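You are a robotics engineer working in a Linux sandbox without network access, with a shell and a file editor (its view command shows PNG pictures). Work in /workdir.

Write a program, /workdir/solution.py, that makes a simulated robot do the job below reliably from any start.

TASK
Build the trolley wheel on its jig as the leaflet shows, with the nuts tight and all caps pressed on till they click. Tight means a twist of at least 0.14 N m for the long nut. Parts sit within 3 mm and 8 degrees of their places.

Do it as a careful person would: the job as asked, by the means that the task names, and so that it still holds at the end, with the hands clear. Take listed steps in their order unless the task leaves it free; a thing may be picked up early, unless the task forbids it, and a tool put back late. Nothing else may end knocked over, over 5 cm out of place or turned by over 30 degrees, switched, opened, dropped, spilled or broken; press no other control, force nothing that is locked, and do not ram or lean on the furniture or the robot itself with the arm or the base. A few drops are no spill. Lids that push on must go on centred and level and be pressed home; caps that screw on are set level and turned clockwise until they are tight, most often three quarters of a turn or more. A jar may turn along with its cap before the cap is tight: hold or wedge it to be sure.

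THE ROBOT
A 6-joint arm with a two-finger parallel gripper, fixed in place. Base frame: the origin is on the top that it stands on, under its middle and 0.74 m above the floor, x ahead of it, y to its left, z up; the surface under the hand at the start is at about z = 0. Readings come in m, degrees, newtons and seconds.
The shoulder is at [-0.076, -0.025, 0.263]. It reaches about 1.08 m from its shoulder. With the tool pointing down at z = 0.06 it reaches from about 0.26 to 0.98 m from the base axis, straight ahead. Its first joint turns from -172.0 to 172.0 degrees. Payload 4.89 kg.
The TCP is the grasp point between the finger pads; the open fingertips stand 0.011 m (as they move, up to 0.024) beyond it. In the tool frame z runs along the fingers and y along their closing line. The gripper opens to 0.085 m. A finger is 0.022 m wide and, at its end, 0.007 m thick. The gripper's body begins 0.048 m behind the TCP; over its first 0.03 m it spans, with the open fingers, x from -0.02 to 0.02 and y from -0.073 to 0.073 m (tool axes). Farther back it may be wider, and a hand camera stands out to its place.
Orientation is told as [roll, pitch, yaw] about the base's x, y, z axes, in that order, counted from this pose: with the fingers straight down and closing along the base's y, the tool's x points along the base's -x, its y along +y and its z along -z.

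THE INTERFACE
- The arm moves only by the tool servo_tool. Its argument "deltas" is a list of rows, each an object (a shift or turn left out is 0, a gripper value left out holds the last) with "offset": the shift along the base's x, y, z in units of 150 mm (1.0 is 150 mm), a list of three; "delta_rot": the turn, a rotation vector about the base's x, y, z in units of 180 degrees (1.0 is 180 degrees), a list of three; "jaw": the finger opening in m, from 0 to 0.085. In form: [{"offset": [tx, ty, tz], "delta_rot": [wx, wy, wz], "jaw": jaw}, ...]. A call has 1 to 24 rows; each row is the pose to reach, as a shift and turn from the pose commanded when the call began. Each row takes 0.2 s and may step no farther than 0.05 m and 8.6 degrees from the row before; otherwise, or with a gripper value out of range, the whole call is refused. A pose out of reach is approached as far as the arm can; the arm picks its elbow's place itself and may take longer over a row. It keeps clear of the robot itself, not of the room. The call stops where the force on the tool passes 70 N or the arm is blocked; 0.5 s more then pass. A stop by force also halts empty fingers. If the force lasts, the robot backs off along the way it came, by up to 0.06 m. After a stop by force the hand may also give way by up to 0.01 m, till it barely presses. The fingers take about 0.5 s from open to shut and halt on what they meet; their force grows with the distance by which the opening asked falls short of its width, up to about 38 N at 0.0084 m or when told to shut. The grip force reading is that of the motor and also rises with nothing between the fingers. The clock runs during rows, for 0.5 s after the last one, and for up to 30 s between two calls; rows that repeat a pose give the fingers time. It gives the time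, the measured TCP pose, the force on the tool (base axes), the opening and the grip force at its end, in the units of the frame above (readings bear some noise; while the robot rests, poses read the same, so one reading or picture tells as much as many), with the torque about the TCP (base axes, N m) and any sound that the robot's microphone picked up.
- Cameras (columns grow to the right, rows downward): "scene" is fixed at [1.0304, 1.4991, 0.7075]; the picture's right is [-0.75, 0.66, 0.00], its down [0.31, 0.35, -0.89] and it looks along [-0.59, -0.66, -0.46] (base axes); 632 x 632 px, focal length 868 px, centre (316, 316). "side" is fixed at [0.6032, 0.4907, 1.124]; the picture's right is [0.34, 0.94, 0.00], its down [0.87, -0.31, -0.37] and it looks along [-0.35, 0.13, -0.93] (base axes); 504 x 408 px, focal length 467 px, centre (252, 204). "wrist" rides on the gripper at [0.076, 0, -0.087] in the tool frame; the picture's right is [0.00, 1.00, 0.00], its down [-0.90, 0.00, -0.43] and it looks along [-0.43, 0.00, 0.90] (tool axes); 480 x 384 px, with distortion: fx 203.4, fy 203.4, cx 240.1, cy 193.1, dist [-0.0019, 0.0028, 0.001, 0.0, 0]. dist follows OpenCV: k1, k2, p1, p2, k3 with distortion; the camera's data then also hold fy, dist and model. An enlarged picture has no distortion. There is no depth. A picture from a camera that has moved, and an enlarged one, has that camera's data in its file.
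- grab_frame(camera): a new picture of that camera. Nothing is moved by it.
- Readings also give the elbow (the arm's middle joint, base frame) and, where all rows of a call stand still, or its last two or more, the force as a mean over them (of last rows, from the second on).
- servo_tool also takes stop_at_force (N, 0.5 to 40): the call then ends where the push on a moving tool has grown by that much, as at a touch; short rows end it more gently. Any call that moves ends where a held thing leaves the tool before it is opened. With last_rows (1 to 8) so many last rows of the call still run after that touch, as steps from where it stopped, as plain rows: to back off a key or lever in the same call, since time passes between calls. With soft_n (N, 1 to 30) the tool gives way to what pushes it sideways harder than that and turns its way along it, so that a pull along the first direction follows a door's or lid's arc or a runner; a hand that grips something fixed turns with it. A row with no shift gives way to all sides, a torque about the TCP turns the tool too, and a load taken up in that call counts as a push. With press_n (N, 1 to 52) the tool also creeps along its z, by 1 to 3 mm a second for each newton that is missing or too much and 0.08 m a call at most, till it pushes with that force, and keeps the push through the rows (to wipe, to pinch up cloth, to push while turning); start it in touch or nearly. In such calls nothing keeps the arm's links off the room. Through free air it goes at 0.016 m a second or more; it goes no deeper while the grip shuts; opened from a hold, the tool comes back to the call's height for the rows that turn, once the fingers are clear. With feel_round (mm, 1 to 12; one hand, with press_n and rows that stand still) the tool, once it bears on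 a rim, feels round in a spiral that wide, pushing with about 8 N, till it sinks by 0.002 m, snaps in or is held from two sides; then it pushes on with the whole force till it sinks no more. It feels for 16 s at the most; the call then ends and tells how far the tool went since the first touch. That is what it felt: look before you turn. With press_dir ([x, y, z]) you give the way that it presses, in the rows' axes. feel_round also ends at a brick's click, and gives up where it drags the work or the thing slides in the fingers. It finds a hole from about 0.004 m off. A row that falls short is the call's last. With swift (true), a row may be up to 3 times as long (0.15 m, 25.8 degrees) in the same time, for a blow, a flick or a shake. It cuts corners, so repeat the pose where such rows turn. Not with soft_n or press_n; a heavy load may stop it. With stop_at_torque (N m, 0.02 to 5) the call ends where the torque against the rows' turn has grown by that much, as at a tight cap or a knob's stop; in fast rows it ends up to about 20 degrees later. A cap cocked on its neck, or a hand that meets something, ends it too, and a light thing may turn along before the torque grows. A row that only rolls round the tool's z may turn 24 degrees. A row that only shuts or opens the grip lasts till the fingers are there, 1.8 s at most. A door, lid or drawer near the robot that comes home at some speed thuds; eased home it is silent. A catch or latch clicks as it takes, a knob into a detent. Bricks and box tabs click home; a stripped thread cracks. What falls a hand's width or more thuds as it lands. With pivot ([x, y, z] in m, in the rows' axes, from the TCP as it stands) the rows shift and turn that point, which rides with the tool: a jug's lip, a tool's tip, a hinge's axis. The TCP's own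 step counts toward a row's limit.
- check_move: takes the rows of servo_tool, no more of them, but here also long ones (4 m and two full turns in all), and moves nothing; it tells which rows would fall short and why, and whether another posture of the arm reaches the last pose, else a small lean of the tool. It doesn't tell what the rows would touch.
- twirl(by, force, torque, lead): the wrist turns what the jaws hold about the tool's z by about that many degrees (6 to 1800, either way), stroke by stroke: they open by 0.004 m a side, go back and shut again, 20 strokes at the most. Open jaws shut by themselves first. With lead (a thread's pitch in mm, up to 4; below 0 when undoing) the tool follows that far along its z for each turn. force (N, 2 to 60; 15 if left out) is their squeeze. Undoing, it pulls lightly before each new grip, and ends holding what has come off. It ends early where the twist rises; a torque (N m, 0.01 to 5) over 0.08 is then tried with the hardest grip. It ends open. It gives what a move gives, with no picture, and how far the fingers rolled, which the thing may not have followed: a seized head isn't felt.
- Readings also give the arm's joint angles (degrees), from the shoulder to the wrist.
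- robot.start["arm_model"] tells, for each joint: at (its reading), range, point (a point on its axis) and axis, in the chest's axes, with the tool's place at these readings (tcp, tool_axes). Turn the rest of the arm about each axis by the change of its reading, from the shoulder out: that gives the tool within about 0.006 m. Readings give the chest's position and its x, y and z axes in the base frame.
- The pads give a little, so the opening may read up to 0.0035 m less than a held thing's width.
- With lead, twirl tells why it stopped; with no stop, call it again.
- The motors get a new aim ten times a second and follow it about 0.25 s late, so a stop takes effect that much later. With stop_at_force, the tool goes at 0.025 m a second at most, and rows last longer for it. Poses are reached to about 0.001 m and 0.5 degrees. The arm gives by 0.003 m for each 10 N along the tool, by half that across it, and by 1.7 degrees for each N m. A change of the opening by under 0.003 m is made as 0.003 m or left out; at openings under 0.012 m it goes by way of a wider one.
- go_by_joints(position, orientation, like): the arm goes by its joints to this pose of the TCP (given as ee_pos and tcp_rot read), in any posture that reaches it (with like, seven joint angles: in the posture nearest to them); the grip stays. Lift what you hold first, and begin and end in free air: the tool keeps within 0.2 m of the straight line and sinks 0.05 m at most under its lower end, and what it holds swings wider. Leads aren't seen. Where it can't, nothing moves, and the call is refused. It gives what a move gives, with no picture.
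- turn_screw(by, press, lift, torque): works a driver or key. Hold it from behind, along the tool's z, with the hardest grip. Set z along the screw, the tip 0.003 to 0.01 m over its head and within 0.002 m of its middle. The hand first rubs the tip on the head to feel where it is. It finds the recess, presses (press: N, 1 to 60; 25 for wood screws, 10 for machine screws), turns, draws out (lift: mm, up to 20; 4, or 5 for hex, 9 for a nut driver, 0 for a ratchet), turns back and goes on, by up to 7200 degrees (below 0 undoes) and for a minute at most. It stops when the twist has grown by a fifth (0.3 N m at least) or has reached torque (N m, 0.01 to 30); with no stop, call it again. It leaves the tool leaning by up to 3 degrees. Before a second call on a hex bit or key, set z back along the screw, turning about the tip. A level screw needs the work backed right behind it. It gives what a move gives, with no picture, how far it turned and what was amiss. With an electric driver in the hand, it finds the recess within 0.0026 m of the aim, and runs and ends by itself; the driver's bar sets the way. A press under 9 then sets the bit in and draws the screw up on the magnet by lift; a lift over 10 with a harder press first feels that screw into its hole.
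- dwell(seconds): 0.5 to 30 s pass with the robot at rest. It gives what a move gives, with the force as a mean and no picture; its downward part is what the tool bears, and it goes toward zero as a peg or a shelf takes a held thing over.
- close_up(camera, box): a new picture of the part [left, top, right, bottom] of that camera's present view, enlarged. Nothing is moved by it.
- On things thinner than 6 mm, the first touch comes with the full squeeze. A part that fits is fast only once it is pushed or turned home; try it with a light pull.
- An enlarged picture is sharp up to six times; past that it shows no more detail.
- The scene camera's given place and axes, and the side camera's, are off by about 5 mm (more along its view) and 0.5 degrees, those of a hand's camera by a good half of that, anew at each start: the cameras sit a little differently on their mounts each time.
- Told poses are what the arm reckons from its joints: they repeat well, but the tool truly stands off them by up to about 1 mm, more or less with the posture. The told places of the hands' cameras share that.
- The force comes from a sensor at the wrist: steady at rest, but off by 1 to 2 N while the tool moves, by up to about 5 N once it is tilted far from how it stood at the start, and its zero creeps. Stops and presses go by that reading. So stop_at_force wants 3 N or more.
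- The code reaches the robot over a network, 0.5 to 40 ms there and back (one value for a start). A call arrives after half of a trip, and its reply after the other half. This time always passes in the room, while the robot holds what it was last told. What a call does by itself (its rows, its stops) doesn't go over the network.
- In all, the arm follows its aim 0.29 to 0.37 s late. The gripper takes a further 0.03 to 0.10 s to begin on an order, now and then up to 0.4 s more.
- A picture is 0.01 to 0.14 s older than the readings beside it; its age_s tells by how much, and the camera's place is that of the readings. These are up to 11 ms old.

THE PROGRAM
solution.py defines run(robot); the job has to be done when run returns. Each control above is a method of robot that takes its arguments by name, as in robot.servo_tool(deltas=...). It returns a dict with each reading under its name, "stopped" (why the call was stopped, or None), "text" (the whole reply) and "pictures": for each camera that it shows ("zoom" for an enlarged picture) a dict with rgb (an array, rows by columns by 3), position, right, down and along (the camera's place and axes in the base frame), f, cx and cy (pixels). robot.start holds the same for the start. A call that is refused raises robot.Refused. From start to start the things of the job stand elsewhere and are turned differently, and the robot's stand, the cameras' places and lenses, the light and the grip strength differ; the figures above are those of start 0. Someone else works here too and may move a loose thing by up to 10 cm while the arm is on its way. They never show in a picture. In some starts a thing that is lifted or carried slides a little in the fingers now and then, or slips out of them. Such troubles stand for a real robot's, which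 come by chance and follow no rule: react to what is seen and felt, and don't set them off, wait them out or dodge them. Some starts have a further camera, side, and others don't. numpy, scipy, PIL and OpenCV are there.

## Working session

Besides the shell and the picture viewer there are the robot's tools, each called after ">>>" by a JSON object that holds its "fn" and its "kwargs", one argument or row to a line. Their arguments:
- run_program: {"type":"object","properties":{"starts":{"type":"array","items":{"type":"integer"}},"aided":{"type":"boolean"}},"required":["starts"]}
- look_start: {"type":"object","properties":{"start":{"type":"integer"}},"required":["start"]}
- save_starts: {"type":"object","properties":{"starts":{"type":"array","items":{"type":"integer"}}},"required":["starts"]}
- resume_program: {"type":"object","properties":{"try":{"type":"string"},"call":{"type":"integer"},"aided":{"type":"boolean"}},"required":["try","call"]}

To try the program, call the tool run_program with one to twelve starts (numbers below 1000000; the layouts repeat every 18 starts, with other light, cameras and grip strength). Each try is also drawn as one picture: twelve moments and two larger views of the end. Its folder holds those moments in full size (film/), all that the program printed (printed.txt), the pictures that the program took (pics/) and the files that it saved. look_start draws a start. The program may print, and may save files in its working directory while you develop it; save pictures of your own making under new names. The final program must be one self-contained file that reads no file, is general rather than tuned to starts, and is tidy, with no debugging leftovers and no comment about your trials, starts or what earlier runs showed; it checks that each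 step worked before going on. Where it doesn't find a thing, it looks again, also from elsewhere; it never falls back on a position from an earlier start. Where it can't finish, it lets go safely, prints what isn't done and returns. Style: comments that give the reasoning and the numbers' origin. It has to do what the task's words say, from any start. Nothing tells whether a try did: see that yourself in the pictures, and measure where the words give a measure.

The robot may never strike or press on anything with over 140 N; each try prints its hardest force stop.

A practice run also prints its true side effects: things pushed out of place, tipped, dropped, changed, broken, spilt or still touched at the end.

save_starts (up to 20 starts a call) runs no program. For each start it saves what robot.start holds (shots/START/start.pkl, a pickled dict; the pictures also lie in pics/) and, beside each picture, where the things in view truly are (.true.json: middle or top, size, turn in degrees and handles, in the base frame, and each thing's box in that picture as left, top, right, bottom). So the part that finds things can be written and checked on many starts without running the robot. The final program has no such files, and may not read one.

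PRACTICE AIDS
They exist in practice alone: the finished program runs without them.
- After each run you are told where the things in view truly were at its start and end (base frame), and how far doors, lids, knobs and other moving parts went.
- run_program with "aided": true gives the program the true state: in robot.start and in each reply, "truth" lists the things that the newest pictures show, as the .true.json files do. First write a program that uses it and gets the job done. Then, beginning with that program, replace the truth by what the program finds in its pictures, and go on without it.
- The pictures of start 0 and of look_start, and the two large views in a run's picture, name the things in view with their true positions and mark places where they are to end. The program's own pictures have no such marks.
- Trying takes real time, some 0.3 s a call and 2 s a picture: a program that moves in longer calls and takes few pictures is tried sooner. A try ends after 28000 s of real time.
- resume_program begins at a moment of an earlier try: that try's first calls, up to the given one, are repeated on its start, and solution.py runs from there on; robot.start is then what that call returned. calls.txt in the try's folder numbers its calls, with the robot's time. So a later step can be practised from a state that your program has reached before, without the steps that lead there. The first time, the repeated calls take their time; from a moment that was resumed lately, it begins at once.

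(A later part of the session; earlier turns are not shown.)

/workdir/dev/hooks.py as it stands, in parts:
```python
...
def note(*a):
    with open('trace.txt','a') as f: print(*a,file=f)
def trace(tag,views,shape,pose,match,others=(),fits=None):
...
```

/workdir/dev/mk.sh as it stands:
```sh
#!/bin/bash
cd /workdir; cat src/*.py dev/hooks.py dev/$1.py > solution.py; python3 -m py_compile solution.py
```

```bash
cd /workdir && cat src/50_bench.py
```

```text
# ---------------------------------------------------------------- the hand among the things

class Thing:
    def __init__(self, shape, pose):
        self.shape, self.pose = shape, pose

    def __iter__(self):
        return iter((self.shape, self.pose))

    @property
    def middle(self):
        return apply(self.pose, self.shape.middle)

    @property
    def skin(self):
        return apply(self.pose, self.shape.skin)

    @property
    def lying(self):
        return tilt_of(self.pose) > 45


def hand_boxes(opening, width):
    """The room that the hand takes while it shuts from an opening to a width.

    Each row is a box in the tool frame that runs back without end: x from and to, |y| from and
    to, and the z of its front. They are the pads, their backs, linkage, body, camera and wrist.
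    """
    inner, outer, tips = width / 2, opening / 2, fingertip_reach(width)
    return np.array([(-0.011, 0.011, inner, outer + 0.007, tips), (-0.011, 0.011, inner, outer + 0.014, tips - 0.005),
                     (-0.014, 0.014, inner, outer + 0.032, tips - 0.038), (-0.02, 0.02, -0.073, 0.073, -0.048),
                     (-0.045, 0.045, -0.073, 0.073, -0.078), (0.045, 0.1, -0.025, 0.025, -0.068),
                     (-0.06, 0.06, -0.06, 0.06, -0.15)])


def hand_points(opening, width):
    return np.array([(x, side * y, front - back) for x0, x1, y0, y1, front in hand_boxes(opening, width)
                     for x, y, side, back in product(np.linspace(x0, x1, 4), np.linspace(y0, y1, 5), (1, -1), (0, 0.05))])


def clearance(points, tool, opening, width):
    """The gap between the hand and the points that stand higher than its lowest corner."""
    lowest = apply(tool, hand_points(opening, width))[:, 2].min()
    if lowest < 0.2 * MM:
        return -1.0
    x, y, z = apply(inverse(tool), points[points[:, 2] > lowest - 0.7 * MM]).T
    return min(np.max([x0 - x, x - x1, y0 - np.abs(y), np.abs(y) - y1, z - front], 0).min(initial=1)
               for x0, x1, y0, y1, front in hand_boxes(opening, width))


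# A way to place the hand. Its cost counts like millimetres of missing clearance.
Option = namedtuple("Option", "cost tool opening width part", defaults=(Arm.OPEN, Arm.OPEN, None))


class Room:
    """What stands where, and how the hand gets about among it."""

    def __init__(self, arm, jig):
        self.arm, self.jig = arm, jig
        self.fixed, self.built, self.loose = [Thing(JIG, jig), Thing(STAND, np.eye(4))], [], []

    def near(self, point, distance, without=None):
        return [thing for thing in self.fixed + self.built + self.loose if thing is not without
                and np.linalg.norm((thing.middle - point)[:2]) < distance + thing.shape.size]

    def filled(self, points, without=None):
        """Which points lie in the bench or in a thing."""
        return np.any([points[..., 2] < 0] + [shape.contains(apply(inverse(pose), points))
                       for shape, pose in self.near(np.zeros(3), 2, without) if shape is not LEAFLET], 0)

    def at_ease(self, point):
        """The nearest place where the upright hand has room in height: 0.38 to 0.85 m from the axis."""
        out = point[:2] - self.arm.axis
        return np.r_[self.arm.axis + out * np.clip(np.linalg.norm(out), 0.38, 0.85) / np.linalg.norm(out), point[2]]

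    def ranked(self, options, without=None, also=(), least=0.7 * MM):
        """The options that touch nothing, the best first; 8 mm of clearance are enough."""
        if not options:
            return
        around = options[0].tool[:3, 3]
        points = np.vstack([thing.skin for thing in (*self.near(around, 0.5, without), *also)])
        points = points[points[:, 2] > 0.3 * (np.linalg.norm((points - around)[:, :2], axis=1) - 0.28)]
        queue = []
        for k, option in enumerate(options):
            roll = self.arm.wrist_roll(option.tool)
            if abs(roll) < 162:
                cost = option.cost + abs(roll - self.arm.wrist_roll(self.arm.aim)) / 180 + max(abs(roll) - 130, 0) / 30
                heapq.heappush(queue, (cost, False, k))
        while queue:
            cost, checked, k = heapq.heappop(queue)
            if checked:
                yield options[k]
            elif (gap := clearance(points, *options[k][1:4])) > least:
                heapq.heappush(queue, (cost + max(8 - gap / MM, 0) ** 2 / 4, True, k))

    def choose(self, options, without=None):
        """The best option that the arm can reach from above, or None."""
        for option, _ in zip(self.ranked(options, without), range(25)):
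            if self.arm.reaches([raised(option.tool, 0.03), option.tool]):
                return option
        return None

    def travel(self, target, jaw=None, exact=False):
        """Up, across and down, no higher than the things on the way need: what slips out of the
        fingers then has only a short way to fall."""
        arm, cell, margin = self.arm, 5 * MM, 15 * MM

        def cells(points):
            return tuple(np.clip(points[:, :2] / cell + 250, 0, 499).astype(int).T)

        points = np.vstack([thing.skin for thing in self.near(target[:3, 3], 2)])
        relief = np.full((500, 500), 0.005, np.float32)
        np.maximum.at(relief, cells(points), points[:, 2])
        relief = cv2.dilate(relief, cv2.getStructuringElement(cv2.MORPH_ELLIPSE, (9, 9)))
        probes = hand_points(max(arm.opening, jaw or 0), min(arm.opening, jaw or 1))
        if arm.held:
            probes = np.vstack([probes, arm.held.skin[::7]])
        step = step_between(arm.aim, target)
        swing = abs(arm.wrist_roll(target) - arm.wrist_roll(arm.aim)) * DEG + np.linalg.norm(step[3:5])
        count = int((np.linalg.norm(step[:2]) + 0.15 * swing) / 0.02) + 3
        poses = arm.between(arm.aim, target, np.linspace(0, 1, count))
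        levels = np.array([pose[2, 3] + max((relief[cells(at)] + margin - at[:, 2]).max(), 0)
                           for pose in poses for at in [apply(pose, probes)]])
        # One rise and one fall, each a step wider than needed, since the arm cuts corners.
        levels = np.minimum(np.maximum.accumulate(levels), np.maximum.accumulate(levels[::-1])[::-1])
        levels = np.max([levels, np.r_[levels[1:], 0], np.r_[0, levels[:-1]]], 0)
        corners = [raised(pose, level - pose[2, 3]) for pose, level in zip(poses, levels)]
        arm.go([corners[0], *corners, corners[-1], target], jaw, exact=exact)

    def views_of(self, thing, count=2, slack=0.008):
        """Close-ups of a thing from places well apart, which together give its depth."""
        arm, middle, size = self.arm, thing.middle, thing.shape.size
        marks = apply(thing.pose, np.c_[circle_of(thing.shape.radius, 6), np.full(6, thing.shape.height)])
        options = []
        for yaw, ahead, aside in product(range(0, 360, 30), (0, 0.05), (0, -0.06, 0.06)):
            place = self.at_ease(middle + apply(spin(yaw), [ahead, aside, 0]))
            tool = tool_pose([*place[:2], max(middle[2] + 0.07, 0.13) + 1.2 * size], yaw)
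            lens = tool @ arm.camera
            right, down, depth = apply(inverse(lens), middle)
            rays = marks[:, None] + (lens[:3, 3] - marks[:, None]) * np.linspace(0.02, 0.6, 40)[:, None]
            # Lower in the picture than this, the fingers get in the way.
            if abs(right) + size < 0.95 * depth and -0.8 * depth + size < down < 0.18 * depth:
                hidden = self.filled(rays, thing).any(1).mean()
                options.append(Option(20 * hidden + 15 * apart(lens, shift(*middle)) + 5 * apart(tool, arm.aim), tool))
        views = []
        for _ in range(count):
            option = self.choose([option for option in options
                                  if all(apart(option.tool @ arm.camera, view.pose) > 0.095 for view in views)])
            if option is None:
                raise Trouble(f"there is no way to look at the {thing.shape.name}")
            self.travel(option.tool, arm.OPEN)
            views.append(arm.look(middle, size + slack))
        return views


# ---------------------------------------------------------------- finding the parts

# Each shape's colour, and the radii in mm between which it shows that colour from above.
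LOOKS = {RACK: ("dark", 0, 65), HUB: ("bright", 22, 52), DOME: ("red", 25, 70), DISH: ("red", 25, 70),
         TYRE: ("dark", 72, 105), HUB_CAP: ("dark", 0, 21), BEARING: ("red", 8.4, 11.6), WASHER: ("bright", 5, 10),
         SPACER: ("gold", 0, 8), NUT: ("gold", 0, 8), STUD_CAP: ("gold", 0, 8)}
# What comes to rest on its side, with its axis that high.
ROLLING = {NUT: 8.5 * MM, SPACER: SPACER.radius, STUD_CAP: STUD_CAP.radius}
# How far each shape may be tilted before it looks the same again, or at all.
TILTS = {NUT: 90, SPACER: 90, BEARING: 90, WASHER: 60, STUD_CAP: 135, HUB_CAP: 90, HUB: 30, DOME: 30, DISH: 30, TYRE: 30}


def resting_poses(shape, foot):
    """The ways in which a shape can stand, and lie, with its middle over this point."""
    step = 10 if shape is NUT else 5
    families = [[shift(*foot) @ spin(yaw) for yaw in range(0, shape.symmetry or 1, step)]]
    if shape in ROLLING:
        families.append([shift(*foot + Z * ROLLING[shape]) @ spin(yaw) @ turn(X * 90 * DEG) @ shift(*-shape.middle)
                         for yaw in range(0, 360 if shape is STUD_CAP else 180, 15)])
    return families


class Bench(Room):
    """Keeps track of the parts. Its frame has x along the bench, away from the robot."""

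    def __init__(self, arm):
        super().__init__(arm, calibrate(arm, find_jig(arm)))
        outward = bearing_of(self.jig[:2, 3] - arm.axis)
        self.frame = shift(*self.jig[:3, 3]) @ spin(outward + wrap(yaw_of(self.jig) + 45 - outward, 90))
        view = arm.look(self.jig[:3, 3], 0.16)
        colours = tints(view.rgb).reshape(-1, 3)
        self.wood = np.median(colours[colours[:, 2] < np.median(colours[:, 2]) + 0.05], 0)
        self.front = yaw_of(self.frame) - 90
        self.survey([RACK])
        if not self.loose:
            raise Trouble("the washer rack wasn't found")
        rack = self.loose.pop()
        if apply(inverse(rack.pose), self.jig[:3, 3])[0] > 0:  # its posts are on the jig's side
            rack.pose = rack.pose @ spin(180)
        # The rack lies toward the bench's front; the leaflet stands at the back, 0.19 m off or more.
        self.front = yaw_of(self.frame) + 90 * np.sign(apply(inverse(self.frame), rack.middle)[1])
        self.fixed += [rack, Thing(LEAFLET, shift(*self.jig[:3, 3]) @ spin(self.front + 90) @ shift(y=0.19))]

    def tinged(self, view, colour):
        """How much each pixel has of a colour. Against the wood, the tints are about (0.4, 0.2, 0.3)
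        for steel, (-0.8, 0.2, 0.3) for rubber, (0, -0.7, 0.2) for red and (0, 0, -0.7) for brass."""
        light, green, blue = np.moveaxis(tints(view.rgb) - self.wood, -1, 0)
        if colour == "gold":
            return ramp(blue, -0.15, -0.4)
        if colour == "red":
            return ramp(green, -0.15, -0.4)
        grey = ramp(blue, 0.06, 0.16) * ramp(green, -0.15, 0)
        return grey * (ramp(light, -0.3, 0) if colour == "bright" else ramp(light, -0.1, -0.9))

    def spots(self, view, look, least):
        """Points at the bench's level behind the patches of a picture that have this look."""
        colour, inner, outer = look
        cell = max(1, outer / 20)
        line = np.arange(-400, 400, cell) * MM
        grid = level_grid(shift(*view.eye[:2]), line, line, 0.015)
        half = int((1.25 * outer + 10) / cell)
        radius = np.hypot(*np.mgrid[-half:half + 1, -half:half + 1]) * cell
        face, around = (radius >= inner) & (radius <= outer), (radius > 1.15 * outer + 5) & (radius < half * cell)
        patches = view.sample(self.tinged(view, colour), grid)
        if not self.built:  # the jig's yellow blocks
            patches[np.linalg.norm((view.on_level(view.project(grid), 0.05) - self.jig[:3, 3])[..., :2], axis=-1) < 0.058] = 0
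        score = cv2.filter2D(patches, -1, face / face.sum() - around / around.sum())
        forward = (grid - self.jig[:3, 3]) @ spin(self.front)[:3, 0]
        score[(forward < -0.2) | (forward > 0.26) | ~view.shows(grid, 8)] = 0  # the leaflet and the floor
        return grid.reshape(-1, 3)[peaks(score, least, int(outer / cell) * 2 + 1)[:16]]

    def feet(self, eye, spot, shape, supports):
        """Where a shape that is seen in line with this spot may rest: on the bench, or on the first
        thing that this line or one just beside it meets."""
        face = Z * 0.7 * shape.height

        def on_line(level):
            return spot + (eye - spot) * (level + face[2] - spot[2]) / (eye[2] - spot[2]) - face

        levels = [0.0]
        line = np.array([on_line(level) for level in np.arange(0.12, 0, -0.5 * MM)])
        for offset in ((0, 0), *circle_of(8 * MM, 4)) if shape.radius < 0.03 and supports else ():
            hits = np.any([other.contains(apply(inverse(pose), line + [*offset, 0])) for other, pose in supports], 0)
            level = line[hits.argmax(), 2] + 0.5 * MM if hits.any() else 0.0
            if all(abs(level - known) > 3 * MM for known in levels):
                levels.append(level)
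        if shape is WASHER and any(abs(level - 0.008) < MM for level in levels):
            levels.append(0.017)  # on one of the rack's posts
        return [on_line(level) for level in levels]

    def screens(self, point, without=None):
        """The things that may hide or bear something at this point."""
        return [thing for thing in self.near(point, 0.06, without) if thing.shape not in (LEAFLET, STAND)]

    def resting_fit(self, view, shapes, spot, span, others):
        """The pose, match and shape that best explain a spot as something that rests flat."""
        return max(((*best_fit(view, shape, guesses, span, LEVEL_WAYS, others), shape) for shape in shapes
                    for foot in self.feet(view.eye, spot, shape, others) for guesses in resting_poses(shape, foot)),
                   key=lambda fit: fit[1])

    def inspect(self, thing, shapes):
        """What is at this thing's place, measured from close by; None if it is none of the shapes."""
        span = 0.012
        views = self.views_of(thing, slack=span)
        others, eye = self.screens(thing.middle, thing), views[0].eye
        face = thing.middle + Z * 0.2 * thing.shape.height
        spot = eye + (face - eye) * (0.015 - eye[2]) / (face[2] - eye[2])
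        flat, match, shape = self.resting_fit(views[0], shapes, spot, span, others)
        second, again = best_fit(views[1], shape, [flat], 0.003, LEVEL_WAYS, others)
        pose, match = nudged(flat, step_between(flat, second) / 2), (match + again) / 2 * (apart(flat, second) < 0.0025)
        if match < 0.8:
            for other in shapes:
                askew, first = askew_fit(views[0], other, thing.middle, span, others, TILTS[other])
                askew, again = triangulate(views, other, askew, others)
                # Its freedom alone gains a little, even for something that does rest flat.
                if (first + again) / 2 > match + 0.1 and (match < 0.5 or other is not shape
                                                          or np.abs(askew - flat)[2].max() > 0.06):
                    pose, match, shape = askew, (first + again) / 2, other
        trace("inspect", views, shape, pose, match, others)
        return Thing(shape, pose) if match > 0.55 else None

    def known(self, point, eye, colour):
        """Whether a known thing of this colour stands in line with the point."""
        sight = (point - eye) / np.linalg.norm(point - eye)
        return any(np.linalg.norm(np.cross(thing.middle - eye, sight)) < 0.9 * thing.shape.size
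                   for thing in self.loose + self.built if LOOKS[thing.shape][0] == colour)

    def add(self, found):
        if found and not any(np.linalg.norm(found.middle - thing.middle) < min(found.shape.radius, thing.shape.radius)
                             for thing in self.loose + self.built if LOOKS[thing.shape] == LOOKS[found.shape]):
            self.loose.append(found)

    def scan(self, view, wanted, least):
        """Add the wanted things that this picture leads to. Gives the spots that stay unexplained."""
        doubts = []
        for look in sorted({LOOKS[shape] for shape in wanted}, key=lambda look: -look[2]):
            shapes = [shape for shape in LOOKS if LOOKS[shape] == look]
            size = shapes[0].size
            for spot in self.spots(view, look, least):
                if set(self.missing(wanted)) & set(shapes) and not self.known(spot, view.eye, look[0]):
                    span = 0.008 + 0.25 * size
                    close, others = self.arm.look(spot, 1.2 * size + span), self.screens(spot)
                    pose, match, shape = self.resting_fit(close, shapes, spot, span, others)
                    trace("scan", [close], shape, pose, match, others)
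                    # Wrong shapes match up to 0.65 where they are small and 0.35 where they are large.
                    if match > (0.72 if size < 0.02 else 0.55):
                        self.add(Thing(shape, pose))
                    else:
                        foot = max(self.feet(view.eye, spot, shape, others)[:2], key=lambda foot: foot[2])
                        doubts.append((match, Thing(shape, shift(*foot)), shapes, view.eye))
        return doubts

    def missing(self, wanted):
        left = list(wanted)
        for thing in self.loose:
            if thing.shape in left:
                left.remove(thing.shape)
        return left

    def survey(self, wanted):
        """Forget the loose things and find them anew, looking across the bench from either side;
        a second round looks from other places and follows fainter leads."""
        self.loose = []
        for least, stops in ((0.35, ((0.1, 1), (0.3, 1), (-0.1, 1), (-0.1, -1), (0.1, -1), (0.3, -1))),
                             (0.12, ((0.2, -1), (0, -1), (0, 1), (0.2, 1), (0.4, 1)))):
            doubts, visited = [], []
            for along, side in stops:
                if self.missing(wanted):
                    place = self.at_ease(apply(self.frame, [along, -0.04 * side, 0.24]))
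                    tool = tool_pose(place, yaw_of(self.frame) + 90 * side)
                    self.travel(tool, self.arm.OPEN)
                    doubts += self.scan(self.arm.look(apply(tool, [0.02, 0, 0.24]), 0.22), wanted, least)
            for _, thing, shapes, eye in sorted(doubts, key=lambda doubt: -doubt[0]):
                if (set(self.missing(wanted)) & set(shapes) and RACK not in shapes and len(visited) < 8
                        and not self.known(thing.middle, eye, LOOKS[thing.shape][0])
                        and all(apart(thing.pose, pose) > 0.012 for pose in visited)):
                    visited.append(thing.pose)
                    self.add(self.inspect(thing, shapes))

    def pin_down(self, thing):
        found = self.inspect(thing, [thing.shape])
        if found is None:
            raise Trouble(f"the {thing.shape.name} isn't where it was")
        thing.pose = found.pose

    def bare_spot(self, thing):
        """A place for a part, with room round it even once the tyre is on, and well in from the edge."""
        frame = shift(*self.jig[:3, 3]) @ spin(self.front)
        spots = level_grid(frame, np.arange(-0.15, 0.151, 0.01), np.arange(-0.5, 0.5, 0.01), 0).reshape(-1, 3)
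        points = np.vstack([other.skin[::3, :2] for other in self.near(spots[0], 2) if other.shape is not STAND])
        room = cKDTree(points).query(spots[:, :2])[0] - thing.shape.size
        if thing.shape.size < 0.03:
            room = np.minimum(room, np.linalg.norm(spots - self.jig[:3, 3], axis=1) - 0.18)
        awkward = np.array([np.linalg.norm(self.at_ease(spot) - spot) for spot in spots]) - thing.shape.radius
        forward = apply(inverse(frame), spots)[:, 0]
        cost = 0.04 * np.linalg.norm(spots - thing.middle, axis=1) + 0.15 * np.maximum(forward - 0.05, 0)
        return spots[np.argmax(np.minimum(room, 0.05) - cost - np.maximum(awkward, 0))]
```

```bash
cd /workdir && cat src/60_hands.py src/70_job.py
```

```text
# ---------------------------------------------------------------- taking and setting down

# How an upright part is held, in mm: the width between the pads, how far off its axis that is, the
# fingertips' heights over its foot, how much wider the fingers come down, and the yaws that suit.
Hold = namedtuple("Hold", "width offset levels spread yaws")
ANY_YAW = range(0, 360, 15)
HOLDS = {
    HUB: Hold(40, 0, (22,), 16, range(45, 360, 90)),  # by the boss, between the studs
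    BEARING: Hold(28, 0, (3,), 12, ANY_YAW),
    SPACER: Hold(19, 0, (8,), 12, ANY_YAW),
    DOME: Hold(49.8, 42.1, (10,), 10, ANY_YAW),  # from the middle hole to the wall
    TYRE: Hold(42.5, 88.8, (17,), 24, ANY_YAW),  # by its wall, so that it stays round
    DISH: Hold(57.8, 46.1, (0.4,), 10, ANY_YAW),  # from the hole to the flange; by its wall it swings
    WASHER: Hold(22, 0, (-1.5, 0.4), 10, ANY_YAW),  # on a post, or lying flat
    NUT: Hold(17, 0, (15,), 12, range(0, 360, 60)),
    STUD_CAP: Hold(17, 0, (4.5,), 12, ANY_YAW),
    HUB_CAP: Hold(47.4, 0, (8, 14), 12, ANY_YAW),
}
STANDING_LEAN = 30  # a lying part is taken at this lean and is upright at -60; more and the camera hits the bench


def tips_at(point, yaw, lean, opening):
    return tool_pose(point, yaw, lean) @ shift(z=-fingertip_reach(opening))


def grasps(thing, leans=(0,)):
    """The ways to take a thing as it is. Leaning, off-middle and narrow ones are for tight places."""
    shape, hold, options = thing.shape, HOLDS[thing.shape], []
    small = shape.size < 0.03
    spreads = {hold.spread * MM: 0, hold.spread * MM / 2: 3}
    if thing.lying:
        axis = thing.pose[:3, 2]
        for yaw, lean, along, depth, spread in product((0, 90, 180, 270), leans, (0, -4, 4), (5, 3), spreads):
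            width = shape.height if yaw % 180 else 2 * shape.radius
            if abs(axis[2]) < 0.2 or not yaw % 180:
                point = thing.middle + axis * along * MM * (not yaw % 180) - Z * (depth * MM - abs(lean) * MM / 10)
                options.append(Option(3 * (yaw % 180 > 0) + abs(lean) / 8 + abs(along) / 2 + 5 - depth + spreads[spread],
                                      tips_at(point, bearing_of(axis) + yaw, lean, width), width + spread, width, thing))
        return options
    width = hold.width * MM
    for yaw, side, level, spread, lean in product(hold.yaws, {hold.offset, -hold.offset}, hold.levels, spreads,
                                                  leans if small and shape is not WASHER else (0,)):
        point = np.array([0, side, max(level, 11 * np.sin(abs(lean) * DEG) + 1) if lean else level]) * MM
        tool = thing.pose @ spin(yaw) @ tips_at(point, 0, lean, width)
        options.append(Option(2 * hold.levels.index(level) + abs(lean) / 6 + spreads[spread], tool, width + spread, width, thing))
    return options


def standing_grasps(thing):
    """The ways to take a lying part so that a quarter turn of the hand stands it on its foot."""
    shape, options = thing.shape, []
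    for flips, spread in product((0,) if shape in (STUD_CAP, HUB_CAP) else (0, 1), (12, 6)):
        part = Thing(shape, thing.pose @ shift(z=flips * shape.height) @ turn(X * np.pi * flips))
        # The leaning pads' corners stand 5.5 mm below and 9.5 mm beyond the middle of the tips.
        point = apply(part.pose, [0, 0, max(shape.height / 2, 10.7 * MM)]) - Z * min(shape.radius - 7.6 * MM, 5 * MM)
        point[2] = max(point[2], thing.middle[2] - ROLLING.get(shape, shape.radius) + 6.5 * MM)
        width = 2 * shape.radius
        options.append(Option(3 * (spread < 12), tips_at(point, bearing_of(-part.pose[:3, 2]), STANDING_LEAN, width),
                              width + spread * MM, width, part))
    return options


def aligning(start, end):
    """The least turn that takes one direction to another."""
    normal = np.cross(start, end)
    return turn(normal * np.arctan2(np.linalg.norm(normal), start @ end) / (np.linalg.norm(normal) + 1e-12))


class Hands:
    def __init__(self, bench):
        self.bench, self.arm = bench, bench.arm

    def pick(self, thing, option):
        """Take a loose thing as the option says and lift it a little."""
        arm, bench, shape = self.arm, self.bench, thing.shape
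        lowest = apply(option.tool, hand_points(option.opening, option.width))[:, 2].min()
        above = max(thing.skin[:, 2].max(), 0.025) + 0.012 - lowest
        bench.travel(raised(option.tool, above), option.opening)
        view, others = arm.look(thing.middle, shape.size + 0.008), bench.screens(thing.middle, thing)
        pose, match = best_fit(view, shape, [option.part.pose], 0.005, LEVEL_WAYS, others)
        trace("glance", [view], shape, pose, match, others)
        if match < 0.45:
            raise Trouble(f"the {shape.name} has moved")
        tool = pose @ inverse(option.part.pose) @ option.tool
        arm.go([raised(tool, above)], exact=True)
        if lowest - thing.skin[:, 2].min() < 0.8 * MM and shape in (DISH, WASHER) and lowest > thing.pose[2, 3]:
            # Only 3 mm can be gripped: feel for the ground, then allow for the tips' growth as they shut.
            growth = fingertip_reach(option.width) - fingertip_reach(option.opening)
            short = arm.feel(raised(tool, -growth - 0.002)) - 0.003
            arm.move([raised(arm.pose, growth + 0.3 * MM)] * 2)
        else:
            short = arm.feel(tool)
        note("   down", np.round(step_between(tool, arm.pose)[:3] * 1e3, 1), "cost", option.cost)
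        if short > 0.002:
            raise Trouble(f"the fingers met something beside the {shape.name}")
        # The pads give by up to 3.5 mm, and a nut may roll from its corners onto its flats.
        if not -0.0065 < arm.grip(0) - option.width < 0.0035:
            raise Trouble(f"the fingers shut to {arm.opening:.4f} m, not on the {shape.name}")
        bench.loose.remove(thing)
        arm.held = Thing(shape, inverse(arm.pose) @ pose)
        self.width = arm.opening
        arm.go([raised(arm.aim, 0.028)], stride=0.012)
        if shape is TYRE:
            self.clear_of_stand()
        self.check_hold()

    def clear_of_stand(self):
        """The tyre may reach in under the robot's plate; it is drawn out before it goes higher."""
        centre = (self.arm.pose @ self.arm.held.pose)[:2, 3]
        away = centre - np.clip(centre, STAND.skin.min(0)[:2], STAND.skin.max(0)[:2])
        need = TYRE.radius + 0.035 - np.linalg.norm(away)
        if need > 0:
            self.arm.go([shift(*away * need / np.linalg.norm(away)) @ self.arm.aim], stride=0.012)

    def check_hold(self):
        """See how the part sits in the fingers: it may have slid, or swung about the closing line."""
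        arm, shape = self.arm, self.arm.held.shape
        if arm.opening < self.width - 0.005:
            raise Trouble(f"the {shape.name} slipped out of the fingers")
        expected = arm.pose @ arm.held.pose
        across, closing, along = arm.pose[:3, :3].T
        pivot = arm.tips - along * 0.005
        view = arm.look(apply(expected, shape.middle), shape.size + 0.008)
        rolls = range(-30, 30, 10) if shape is NUT else (0,)
        freedom = ways([across * 0.003, closing * 0.002, along * 0.002], np.eye(3) * 0.05)
        for swings, span in (((0,), 0.002), (range(-30, 31, 5), 0.006)):
            guesses = [shift(*pivot) @ turn(closing * swing * DEG) @ shift(*-pivot) @ expected @ spin(roll)
                       for swing in swings for roll in rolls]
            pose, match = best_fit(view, shape, guesses, span, freedom, slides=(across, closing))
            if match > 0.7:
                break
        trace("held", [view], shape, pose, match)
        note("   held d", np.round(arm.pose[:3, :3].T @ (apply(pose, shape.middle) - apply(expected, shape.middle)) * 1e3, 1),
             "rot", np.round(arm.pose[:3, :3].T @ step_between(expected, pose)[3:] / DEG, 1), "w %.1f" % (arm.opening * 1e3))
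        if match < 0.4:
            raise Trouble(f"the {shape.name} can't be made out in the fingers")
        arm.held.pose = inverse(arm.pose) @ pose

    def let_go(self, gap):
        self.arm.held = None
        self.arm.grip(self.arm.opening + gap)
        self.arm.go([raised(self.arm.aim, 0.035)], stride=0.012)

    def leaning_cost(self, tool):
        """A hand that leans far is best kept toward the bench's open front."""
        back = -tool[:3, 2]
        return 4 * (back[2] < 0.7) * (1 - back @ spin(self.bench.front)[:3, 0])

    def put_down(self, upright):
        """Set the held part on a bare spot, on its foot or on its side."""
        arm, bench, held = self.arm, self.bench, self.arm.held
        spot = bench.bare_spot(Thing(held.shape, arm.pose @ held.pose))

        def resting(tool):
            axis = (tool @ held.pose)[:3, 2]
            level = aligning(axis, Z if upright else axis * [1, 1, 0])
            # What lies far askew needn't be quite level; it settles as the fingers open.
            tool = (level if upright else turn(np.clip(rotvec_of(level), -0.3, 0.3))) @ tool
            lowest = min(apply(tool, held.skin)[:, 2].min() - 0.3 * MM,
                         apply(tool, hand_points(self.width, self.width))[:, 2].min() - 0.5 * MM)
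            return shift(*(spot - apply(tool, held.middle))[:2], -lowest) @ tool

        options = []
        for yaw in ANY_YAW:
            tool = resting(spin(yaw) @ arm.aim)
            # A part that lies along the bench leaves the most room for the leaning hand later.
            crosswise = abs((tool @ held.pose)[:3, 2] @ bench.frame[:3, 1])
            options.append(Option(self.leaning_cost(tool) + 5 * crosswise, tool, self.width + 0.008, self.width))
        option = bench.choose(options)
        if option is None:
            raise Trouble(f"there is no place to set the {held.shape.name} down")
        bench.travel(raised(option.tool, 0.03))
        try:
            self.check_hold()
        except Trouble:
            if arm.opening < self.width - 0.005:
                raise
        tool = resting(arm.aim)
        arm.go([raised(tool, 0.03)])
        arm.feel(raised(tool, -0.001))
        thing = Thing(held.shape, arm.pose @ held.pose)
        self.let_go(0.008)
        bench.loose.append(thing)
        return thing

    def free(self):
        """After a trouble: set down what is still held, else just open, and come up."""
        arm = self.arm
        if arm.held and arm.opening > self.width - 0.005:
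            arm.go([raised(arm.aim, 0.03)], stride=0.012)
            self.put_down(tilt_of(arm.pose @ arm.held.pose) < 45)
        else:
            self.let_go(0.005)

    def uncover(self, thing):
        """Move away what rests on a thing."""
        tree = cKDTree(thing.skin)
        for other in list(self.bench.loose):
            if (other is not thing and other.middle[2] > thing.middle[2] + 0.005 and other.shape.size < 0.03
                    and tree.query(other.skin[::5], distance_upper_bound=0.003)[0].min() < 0.003):
                self.bench.pin_down(other)
                self.set_aside(other)

    def set_aside(self, thing, neighbours=2):
        """Move a small part to a bare spot; if it is hemmed in, its nearest neighbour goes first."""
        self.uncover(thing)
        option = self.bench.choose(grasps(thing, (0, -30, 25, -50)), thing)
        if option:
            self.pick(thing, option)
            return self.put_down(not thing.lying)
        self.move_neighbour(thing, neighbours)
        self.bench.pin_down(thing)
        return self.set_aside(thing, neighbours - 1)

    def move_neighbour(self, thing, neighbours=2):
        others = [other for other in self.bench.near(thing.middle, thing.shape.size + 0.03, thing)
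                  if other in self.bench.loose and other.shape.size < 0.03]
        if not others or not neighbours:
            raise Trouble(f"the fingers can't get at the {thing.shape.name}")
        nearest = min(others, key=lambda other: np.linalg.norm(other.middle - thing.middle))
        self.bench.pin_down(nearest)
        self.set_aside(nearest, neighbours - 1)

    def draw_near(self, rim):
        """Slide a rim half that lies out of reach closer, with shut fingers hooked into it."""
        arm, bench, centre = self.arm, self.bench, rim.pose[:3, 3]
        outward, need = bearing_of(centre[:2] - arm.axis), np.linalg.norm(centre[:2] - arm.axis) - 0.905
        pulls = [apply(spin(outward + 180 + angle), X * need / np.cos(angle * DEG)) for angle in range(-45, 46, 15)]

        def room(pull, things):
            points = np.vstack([other.skin[:, :2] for other in things])
            return cKDTree(points).query(centre[:2] + np.linspace(0.2, 1.1, 10)[:, None] * pull[:2])[0].min() - rim.shape.radius

        things = bench.near(centre, 1, rim)
        fixed = [other for other in things if other.shape.size > 0.03]
        pull = max(pulls, key=lambda pull: 3 * min(room(pull, fixed), 0.015) + min(room(pull, things), 0.015)
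                   - 0.05 * np.linalg.norm(pull))
        for other in things:
            if other not in fixed and room(pull, [other]) < 0.003:
                bench.pin_down(other)
                self.set_aside(other)
        # The fingers go down 25 mm inside the dish's wall, or in the middle of the dome's hole.
        start, slack = (0.0375, 0.01) if rim.shape is DISH else (-0.002, 0.003)
        way = pull / np.linalg.norm(pull)
        option = bench.choose([Option(lean, tips_at(centre + way * start + Z * 0.011, outward, lean, 0), 0, 0)
                               for lean in (18, 24, 30)], rim)
        if option is None:
            raise Trouble(f"the {rim.shape.name} is out of reach")
        bench.travel(raised(option.tool, 0.03), 0)
        if arm.feel(option.tool) > 0.003:
            raise Trouble(f"the fingers didn't get into the {rim.shape.name}")
        arm.move([shift(*pull + way * slack) @ option.tool], stride=0.005, stop_at_force=10)
        rim.pose = shift(*(arm.pose[:2, 3] - option.tool[:2, 3] - way[:2] * slack)) @ rim.pose
        arm.go([shift(*-way * 0.002) @ arm.aim, raised(arm.aim, 0.04)], stride=0.012)

    def fetch(self, shape):
        """Take a part so that it can be set on the wheel."""
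        bench = self.bench
        parts = [thing for thing in bench.loose if thing.shape is shape]
        if not parts:
            raise Trouble(f"no {shape.name} is to be seen")
        thing = min(parts, key=lambda part: apart(part.pose, bench.jig))
        for _ in range(6):
            bench.pin_down(thing)
            self.uncover(thing)
            if shape in (DOME, DISH) and np.linalg.norm(thing.middle[:2] - self.arm.axis) > 0.93:
                self.draw_near(thing)
                continue
            options = grasps(thing) if not thing.lying else standing_grasps(thing) * (abs(tilt_of(thing.pose) - 90) < 8)
            # Stretched out or folded up, the arm can hardly lift.
            option = bench.choose([option._replace(cost=option.cost + 100 * np.linalg.norm(
                bench.at_ease(option.tool[:3, 3]) - option.tool[:3, 3])) for option in options], thing)
            if option:
                self.pick(thing, option)
                if shape is NUT or not thing.lying:
                    return
                thing = self.put_down(upright=True)
            elif shape.size < 0.03:
                thing = self.set_aside(thing)
            else:
                self.move_neighbour(thing)
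        raise Trouble(f"the {shape.name} couldn't be taken")


# ---------------------------------------------------------------- the leaflet's steps

# Heights of a part's foot over the bench, in mm: clear above what it goes on, surely threaded on,
# where it is let go, and where it is once its own step is done. The stack is hub 45.5, boss top
# 85.8, pin top 93 and stud tops 106.6. The last number is how far the fingers open to let go.
Levels = namedtuple("Levels", "above engaged release seat gap")
LEVELS = {
    HUB: Levels(101, 49, 45.5, 45.5, 14),
    BEARING: Levels(101, 88.5, 85, 77.8, 10),
    SPACER: Levels(101, 89, 86, 67.8, 10),
    DOME: Levels(113, 87, 81.5, 48, 5),  # the finger in its hole has to stay above the boss
    TYRE: Levels(116, 62, 50, 41, 16),
    DISH: Levels(114, 99, 94.5, 66, 6),  # and here above the pin
    WASHER: Levels(115, 85, 74, 69.8, 5),
    NUT: Levels(114, 102, 95, 72.9, 8),
    STUD_CAP: Levels(114, 102.5, 98.5, 97.4, 8),
    HUB_CAP: Levels(101, 83, 78.5, 77.8, 6),
}
BOSS_TOP = 85.8 * MM
MIDDLE = np.zeros(2)
STEPS = ([(shape, MIDDLE) for shape in (HUB, BEARING, SPACER, BEARING, DOME, TYRE, DISH)]
         + [(shape, stud * MM) for shape in (WASHER, NUT, STUD_CAP) for stud in STUDS[[0, 2, 1, 3]]] + [(HUB_CAP, MIDDLE)])
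TIGHT = 0.24  # N m: well over the 0.14 asked for, and half of what makes the fingers slip


class Job:
    def __init__(self, arm):
        self.arm, self.bench = arm, Bench(arm)
        self.hands = Hands(self.bench)
        self.wheel = self.bench.jig  # on the jig's axis at the bench's level, turned as the hub is

    def seat(self, step, level):
        return self.wheel @ shift(*step[1], level * MM)

    def sight_wheel(self):
        """Measure how the hub is turned; it has 5 degrees of play. Gives how far off the jig's axis
        it shows, which is the error of the camera from this pose."""
        arm, built = self.arm, self.bench.built
        if not built:
            return np.zeros(3)
        hub, others = built[0], built[1:] + ([Thing(arm.held.shape, arm.pose @ arm.held.pose)] if arm.held else [])
        view = arm.look(self.wheel[:3, 3] + Z * 0.095, 0.055)
        pose, match = best_fit(view, HUB, [hub.pose @ spin(yaw) for yaw in (0, -2, 2, -4, 4, -6, 6)], 0.002, LEVEL_WAYS, others)
        trace("wheel", [view], HUB, pose, match, others)
        if match < 0.5:
            return np.zeros(3)
        change = self.wheel @ spin(wrap(yaw_of(pose) - yaw_of(hub.pose), 90)) @ inverse(self.wheel)
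        self.wheel = change @ self.wheel
        for thing in built:
            thing.pose = change @ thing.pose
        return pose[:3, 3] - hub.pose[:3, 3]

    def make_room(self, step):
        """Move aside the small parts that the fingers couldn't get at once this part is on."""
        bench, shape = self.bench, step[0]
        mounted = [Thing(shape, self.seat(step, LEVELS[shape].seat))]
        for thing in sorted(bench.loose, key=lambda thing: -thing.middle[2]):
            if thing in bench.loose and thing.shape.size < 0.03 and apart(thing.pose, bench.jig) < 0.2:
                options = [option for option in grasps(thing) if option.cost < 3]
                if next(bench.ranked(options, thing, mounted, 0.005), None) is None and (
                        apart(thing.pose, bench.jig) < shape.radius + 0.065):
                    bench.pin_down(thing)
                    self.hands.set_aside(thing)

    def insert(self, step):
        """Thread the held part on and let it go. If it catches, measure again and try just beside."""
        arm, hands, (shape, _) = self.arm, self.hands, step
        levels = LEVELS[shape]
        rise = (levels.above - levels.release) * MM

        def tool_for(goal, tool):
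            part = tool @ arm.held.pose
            level = aligning(part[:3, 2], Z)
            if shape.symmetry == 90:
                level = spin(wrap(yaw_of(goal) - yaw_of(level @ part), 90)) @ level
            return shift(*goal[:3, 3]) @ level @ shift(*-part[:3, 3]) @ tool

        tools = [tool_for(self.seat(step, levels.release), spin(yaw) @ arm.aim)
                 for yaw in range(0, 360, 90 if shape.symmetry == 90 else 10)]
        option = self.bench.choose([Option(hands.leaning_cost(tool), tool, hands.width + 0.002, hands.width) for tool in tools])
        if option is None:
            raise Trouble(f"there is no way to set the {shape.name} on")
        self.bench.travel(raised(option.tool, rise))
        for offset in ((0, 0), (0, 0), *circle_of(1 * MM, 4), *circle_of(1.8 * MM, 6)):
            hands.check_hold()
            error = self.sight_wheel() if shape.size < 0.03 else np.zeros(3)
            tool = tool_for(shift(*error[:2] + offset) @ self.seat(step, levels.release), arm.aim)
            arm.go([raised(tool, rise)], exact=True)
            short = arm.feel(tool, stride=0.003)
            note("   insert", shape.name, "short %.1f" % (short * 1e3), "err", np.round(error * 1e3, 1), np.round(step_between(tool, arm.pose)[:3] * 1e3, 1), arm.force)
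            if levels.release + short / MM < levels.engaged:
                return hands.let_go(levels.gap * MM)
            arm.go([raised(tool, rise)], stride=0.012)
        raise Trouble(f"the {shape.name} wouldn't go on")

    def seen_on(self, step):
        """The part's pose if it is on its place or on the way down to it, else None."""
        shape, bench = step[0], self.bench
        low, high = LEVELS[shape].seat, max(LEVELS[shape].release, LEVELS[shape].seat + 4)
        views = bench.views_of(Thing(shape, self.seat(step, (low + high) / 2)), slack=(high - low) * MM / 4 + 0.004)
        others = [thing for thing in bench.built if thing.shape is not shape or apart(thing.pose, self.seat(step, 0)) > 0.01]
        guesses = [self.seat(step, level) @ spin(yaw) for level in np.arange(low, high + 2, 3)
                   for yaw in (range(0, 60, 10) if shape is NUT else (0, -4, 4) if shape is HUB else (0,))]
        first, match = best_fit(views[0], shape, guesses, 0.002, ways(np.eye(3) * 0.003, np.eye(3) * 0.05), others)
        pose, again = triangulate(views, shape, first, others)
        top = apply(pose, shape.skin[shape.skin[:, 2] > shape.height - 0.003])[None, ::5]
        colour = max(view.sample(bench.tinged(view, LOOKS[shape][0]), top).mean() for view in views)
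        trace("on", views, shape, pose, (match + again) / 2, others)
        note("   on: colour %.2f depth %.1f off %.1f" % (colour, (first[2, 3] - pose[2, 3]) * 1e3, apart(pose, guesses[0]) * 1e3))
        there = (match + again > 1.05 and colour > 0.15 and apart(pose, guesses[0]) < 0.004 + 0.03 * shape.size
                 and low - 5 < pose[2, 3] / MM < high + 6)
        return pose if there else None

    def press(self, point, opening, lowest, most):
        """Push down on this point with the fingertips. Gives the level that they get to."""
        arm = self.arm
        tools = [tips_at(point + Z * 0.002, yaw, 0, opening) for yaw in ANY_YAW]
        option = self.bench.choose([Option(0, raised(tool, 0.012), opening, opening) for tool in tools])
        if option is None:
            raise Trouble("there is no way to press")
        self.bench.travel(option.tool, opening, exact=True)
        arm.feel(raised(option.tool, -0.02))
        touch = arm.tips[2]
        level = arm.push(lowest, most)
        note("   press touch %.1f level %.1f" % (touch * 1e3, level * 1e3), arm.heard)
        arm.go([raised(option.tool, 0.01)], stride=0.012)
        return level

    def push_in(self, step, pose):
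        """Bearings and spacer are pushed flush with the boss, each driving the ones under it on.
        The fingers straddle the pin, and end on the boss for the last bearing."""
        shape, last = step[0], len(self.bench.built) == 3
        top = np.r_[self.wheel[:2, 3], pose[2, 3] + shape.height]
        level = self.press(top, 0.0195 if shape is BEARING else 0.0155, BOSS_TOP + (-0.002 if last else 0.001), 58)
        if level > BOSS_TOP + 0.0015:
            raise Trouble(f"the {shape.name} didn't go all the way in")

    def click(self, step, pose):
        shape = step[0]
        home = LEVELS[shape].seat * MM + shape.height
        level = self.press(apply(pose, Z * shape.height), 0, home - 0.003, 55)
        if level < home - 0.003 or ("snap" not in self.arm.heard and level > home + 0.0005):
            raise Trouble(f"the {shape.name} didn't click")

    def settle(self, step, pose):
        """A part that should have slid down by itself and hasn't is helped at its high side."""
        shape = step[0]
        for _ in range(4):
            rim = apply(pose, np.c_[circle_of({HUB: 17, TYRE: 88, WASHER: 9}.get(shape, 58) * MM, 24), np.zeros(24)])
            high = rim[np.argmax(rim[:, 2])]
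            if high[2] < (LEVELS[shape].seat + 3) * MM:
                return
            thick = {HUB: 40, DISH: 3}.get(shape, shape.height / MM) * MM
            self.press(high + Z * thick, 0, LEVELS[shape].seat * MM + thick, 20)
            pose = self.seen_on(step)
            if pose is None:
                break
        raise Trouble(f"the {shape.name} doesn't sit right")

    def tighten(self, step, pose):
        """Run a nut down, centring anew every two turns, until it holds the twist."""
        arm = self.arm
        for _ in range(8):
            # The tips keep above the boss and the dish's flange.
            point = np.r_[apply(pose, NUT.middle)[:2], max(pose[2, 3] + 0.016, 0.088)]
            yaw = arm.arm_bearing(point) + wrap(yaw_of(pose) - arm.arm_bearing(point), 60)
            tool = tips_at(point, yaw, 0, 0.017)
            self.bench.travel(raised(tool, 0.03), 0.027, exact=True)
            if arm.feel(tool) > 0.002:
                raise Trouble("the fingers didn't get round the nut")
            if pose[2, 3] < (LEVELS[NUT].seat + 1.5) * MM and self.holds_twist():
                return self.hands.let_go(0.009)
            reply = arm.call("twirl", by=720, force=15, torque=0.2, lead=1.25)
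            note("   twirl", {k: v for k, v in reply.items() if "turn" in k or "roll" in k or k == "stopped"}, arm.heard)
            arm.aim = arm.pose
            arm.go([raised(arm.aim, 0.03)], 0.028, stride=0.012)
            self.sight_wheel()
            pose = self.seen_on(step)
            if pose is None:
                break
        raise Trouble("a nut didn't get tight")

    def holds_twist(self):
        """Grip hard and turn clockwise in small steps; whether the twist comes up within 45 degrees."""
        arm, twists = self.arm, []
        zero = arm.twist
        if not 0.012 < arm.grip(0) < 0.021:
            raise Trouble("the fingers didn't find the nut")
        while len(twists) < 22 and max(twists, default=0) < TIGHT:
            arm.move([arm.aim @ spin(2)] * 2)
            twists.append(arm.twist - zero)
        note("   twist", np.round(twists, 2), "w %.1f" % (arm.opening * 1e3))
        return max(twists) >= TIGHT

    def mount(self, index):
        """One step of the leaflet. After a trouble, see first what is on the wheel and on the bench."""
        step, bench, (shape, _) = STEPS[index], self.bench, STEPS[index]
        finish = {BEARING: self.push_in, SPACER: self.push_in, NUT: self.tighten, STUD_CAP: self.click,
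                  HUB_CAP: self.click}.get(shape, self.settle)
        for attempt in range(8):
            try:
                pose = None
                if attempt:
                    self.hands.free()
                    pose = self.seen_on(step)
                if pose is None:
                    if attempt or not index:
                        bench.survey([later for later, _ in STEPS[index:]])
                    if shape in (HUB, DOME, TYRE):
                        self.make_room(step)
                    self.hands.fetch(shape)
                    self.insert(step)
                    pose = self.seen_on(step)
                if pose is None:
                    raise Trouble(f"the {shape.name} isn't on the wheel")
                finish(step, pose)
                break
            except Trouble as trouble:
                print(f"Trying again: {trouble}.")
        else:
            raise Trouble(f"the {shape.name} couldn't be mounted")
        for thing in bench.built[1:] if shape in (SPACER, BEARING) else ():
            thing.pose = raised(thing.pose, -shape.height)
        bench.built.append(Thing(shape, self.seat(step, LEVELS[shape].seat)))
        self.sight_wheel()

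    def check_nuts(self):
        """Tightening one nut may ease the others."""
        nuts = [thing for thing in self.bench.built if thing.shape is NUT]
        for step in [step for step in STEPS if step[0] is NUT][:3]:
            pose = self.seen_on(step)
            self.tighten(step, pose)


def run(robot):
    arm = Arm(robot)
    job = Job(arm)
    for index, (shape, _) in enumerate(STEPS):
        if shape is STUD_CAP and STEPS[index - 1][0] is NUT:
            job.check_nuts()
        job.mount(index)
    arm.go([raised(arm.aim, 0.3 - arm.aim[2, 3])], arm.OPEN)
```

```bash
cd /workdir && sed -i "s|with open('trace.txt','a') as f: print(\*a,file=f)|with open('trace.txt','a') as f: f.write(' '.join(map(str,a))+'\\\\n')|" dev/hooks.py && grep -n "trace.txt" dev/hooks.py && sed -i 's/        self.bench, self.arm = bench, bench.arm$/        self.bench, self.arm = bench, bench.arm\n        self.width = 0.0  # the opening at which the fingers last shut on a part/' src/60_hands.py && dev/mk.sh full && cat dev/mont.py
```

```text
28:    with open('trace.txt','a') as f: f.write(' '.join(map(str,a))+'\n')
import sys
from PIL import Image
def mont(fs,out,cols=3,scale=1.0):
    ims=[Image.open(f).convert('RGB') if isinstance(f,str) else Image.fromarray(f) for f in fs]
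    ims=[i.resize((int(i.size[0]*scale),int(i.size[1]*scale)),Image.LANCZOS) for i in ims]
    w=max(i.size[0] for i in ims); h=max(i.size[1] for i in ims)
    W=Image.new('RGB',(w*min(cols,len(ims)),h*((len(ims)+cols-1)//cols)))
    for k,i in enumerate(ims): W.paste(i,((k%cols)*w,(k//cols)*h))
    W.save(out)
if __name__=='__main__':
    mont(sys.argv[4:],sys.argv[1],int(sys.argv[2]),float(sys.argv[3]))
```

>>> {"fn": "run_program", "kwargs": {
  "starts": [1,4,6]
}}

```text
start 1: the program ran to its end; ended at 804 s after 666 calls; force stops 0; side effects: none; picture: runs/028_start1/film.png
truly, at the start (base frame, m): 
truly, at the end (base frame, m): 
[47 t196] Trying again: the bearing slipped out of the fingers.
[103 t376] Trying again: the bearing wouldn't go on.
[132 t451] Trying again: the bearing has moved.
[160 t530] Trying again: the fingers shut to 0.0000 m, not on the bearing.
[188 t608] Trying again: the fingers shut to 0.0000 m, not on the bearing.
[215 t673] Trying again: the fingers can't get at the bearing.
[242 t738] Trying again: the fingers can't get at the bearing.
[269 t804] Trying again: the fingers can't get at the bearing.
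[269 t804] Traceback (most recent call last):
  File "solution.py", line 1669, in run
    try: _run(robot); print('finished')
         ~~~~^^^^^^^
  File "solution.py", line 1614, in run
    job.mount(index)
    ~~~~~~~~~^^^^^^^
  File "solution.py", line 1663, in _m
    note(f'=== step {i} {STEPS[i][0].name} clock {_T[0]:.0f}'); _mount(self,i)
                                                                ~~~~~~^^^^^^^^
  File "solution.py", line 1594, in mount
    raise Trouble(f"the {shape.name} couldn't be mounted")
<run_path>.Trouble: the bearing couldn't be mounted

start 4: the program ran to its end; ended at 1073 s after 859 calls; force stops 1, the hardest at 76 N; side effects: none; picture: runs/028_start4/film.png
truly, at the start (base frame, m): 
truly, at the end (base frame, m): studded hub middle [0.2, 0.501, 0.077], turned 90.0 degrees; sealed bearing middle [0.2, 0.5, 0.083], turned 4.0 degrees; spacer tube middle [0.2, 0.5, 0.07], turned -39.0 degrees; rim half middle [0.2, 0.501, 0.058], turned 90.0 degrees; rim half middle [0.2, 0.501, 0.076], turned -90.0 degrees; solid tyre middle [0.2, 0.501, 0.067], turned 119.0 degrees; flat washer middle [0.232, 0.469, 0.072], turned 27.0 degrees; flat washer middle [0.169, 0.532, 0.072], turned 32.0 degrees; flat washer middle [0.17, 0.469, 0.072], turned 39.0 degrees; flat washer middle [0.231, 0.532, 0.072], turned 90.0 degrees; long nut middle [0.361, 0.569, 0.009], turned 155.0 degrees; stud cap middle [0.291, 0.352, 0.009], turned -47.0 degrees; long nut middle [0.18, 0.82, 0.009], turned -3.0 degrees; stud cap middle [0.048, 0.573, 0.009], turned 99.0 degrees; long nut middle [0.06, 0.671, 0.009], turned 167.0 degrees; stud cap middle [0.291, 0.728, 0.017], turned 171.0 degrees
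[69 t257] Trying again: the bearing wouldn't go on.
[133 t532] Trying again: the bearing didn't go all the way in.
[179 t864] Trying again: the arm didn't get to [0.202 0.455 0.135]: stopped in row 2: the force on the tool passed its limit at 76 N (the readings are from after the stop); the commanded pose is now the measured one.
[222 t1073] tion.py", line 1614, in run
    job.mount(index)
    ~~~~~~~~~^^^^^^^
  File "solution.py", line 1663, in _m
    note(f'=== step {i} {STEPS[i][0].name} clock {_T[0]:.0f}'); _mount(self,i)
                                                                ~~~~~~^^^^^^^^
  File "solution.py", line 1584, in mount
    self.hands.fetch(shape)
    ~~~~~~~~~~~~~~~~^^^^^^^
  File "solution.py", line 1358, in fetch
    options = grasps(thing) if not thing.lying else standing_grasps(thing) * (abs(tilt_of(thing.pose) - 90) < 8)
                                                    ~~~~~~~~~~~~~~~~~~~~~~~^~~~~~~~~~~~~~~~~~~~~~~~~~~~~~~~~~~~~
TypeError: can't multiply sequence by non-int of type 'numpy.bool'

start 6: the program ran to its end; ended at 1295 s after 1139 calls; force stops 1, the hardest at 87 N; side effects: sw bearing1 is still touched; picture: runs/028_start6/film.png
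truly, at the start (base frame, m): 
truly, at the end (base frame, m): 
[77 t294] Trying again: the bearing wouldn't go on.
[156 t581] Trying again: the bearing wouldn't go on.
[214 t747] Trying again: the bearing wouldn't go on.
[270 t897] Trying again: the bearing slipped out of the fingers.
[302 t967] Trying again: the fingers shut to 0.0000 m, not on the bearing.
[335 t1045] Trying again: the fingers shut to 0.0000 m, not on the bearing.
[367 t1126] Trying again: the fingers shut to 0.0000 m, not on the bearing.
[399 t1203] Trying again: the fingers shut to 0.0000 m, not on the bearing.
[426 t1295] Trying again: the fingers shut to 0.0000 m, not on the bearing.
[426 t1295] Traceback (most recent call last):
  File "solution.py", line 1669, in run
    try: _run(robot); print('finished')
         ~~~~^^^^^^^
  File "solution.py", line 1614, in run
    job.mount(index)
    ~~~~~~~~~^^^^^^^
  File "solution.py", line 1663, in _m
    note(f'=== step {i} {STEPS[i][0].name} clock {_T[0]:.0f}'); _mount(self,i)
                                                                ~~~~~~^^^^^^^^
  File "solution.py", line 1594, in mount
    raise Trouble(f"the {shape.name} couldn't be mounted")
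<run_path>.Trouble: the bearing couldn't be mounted
```

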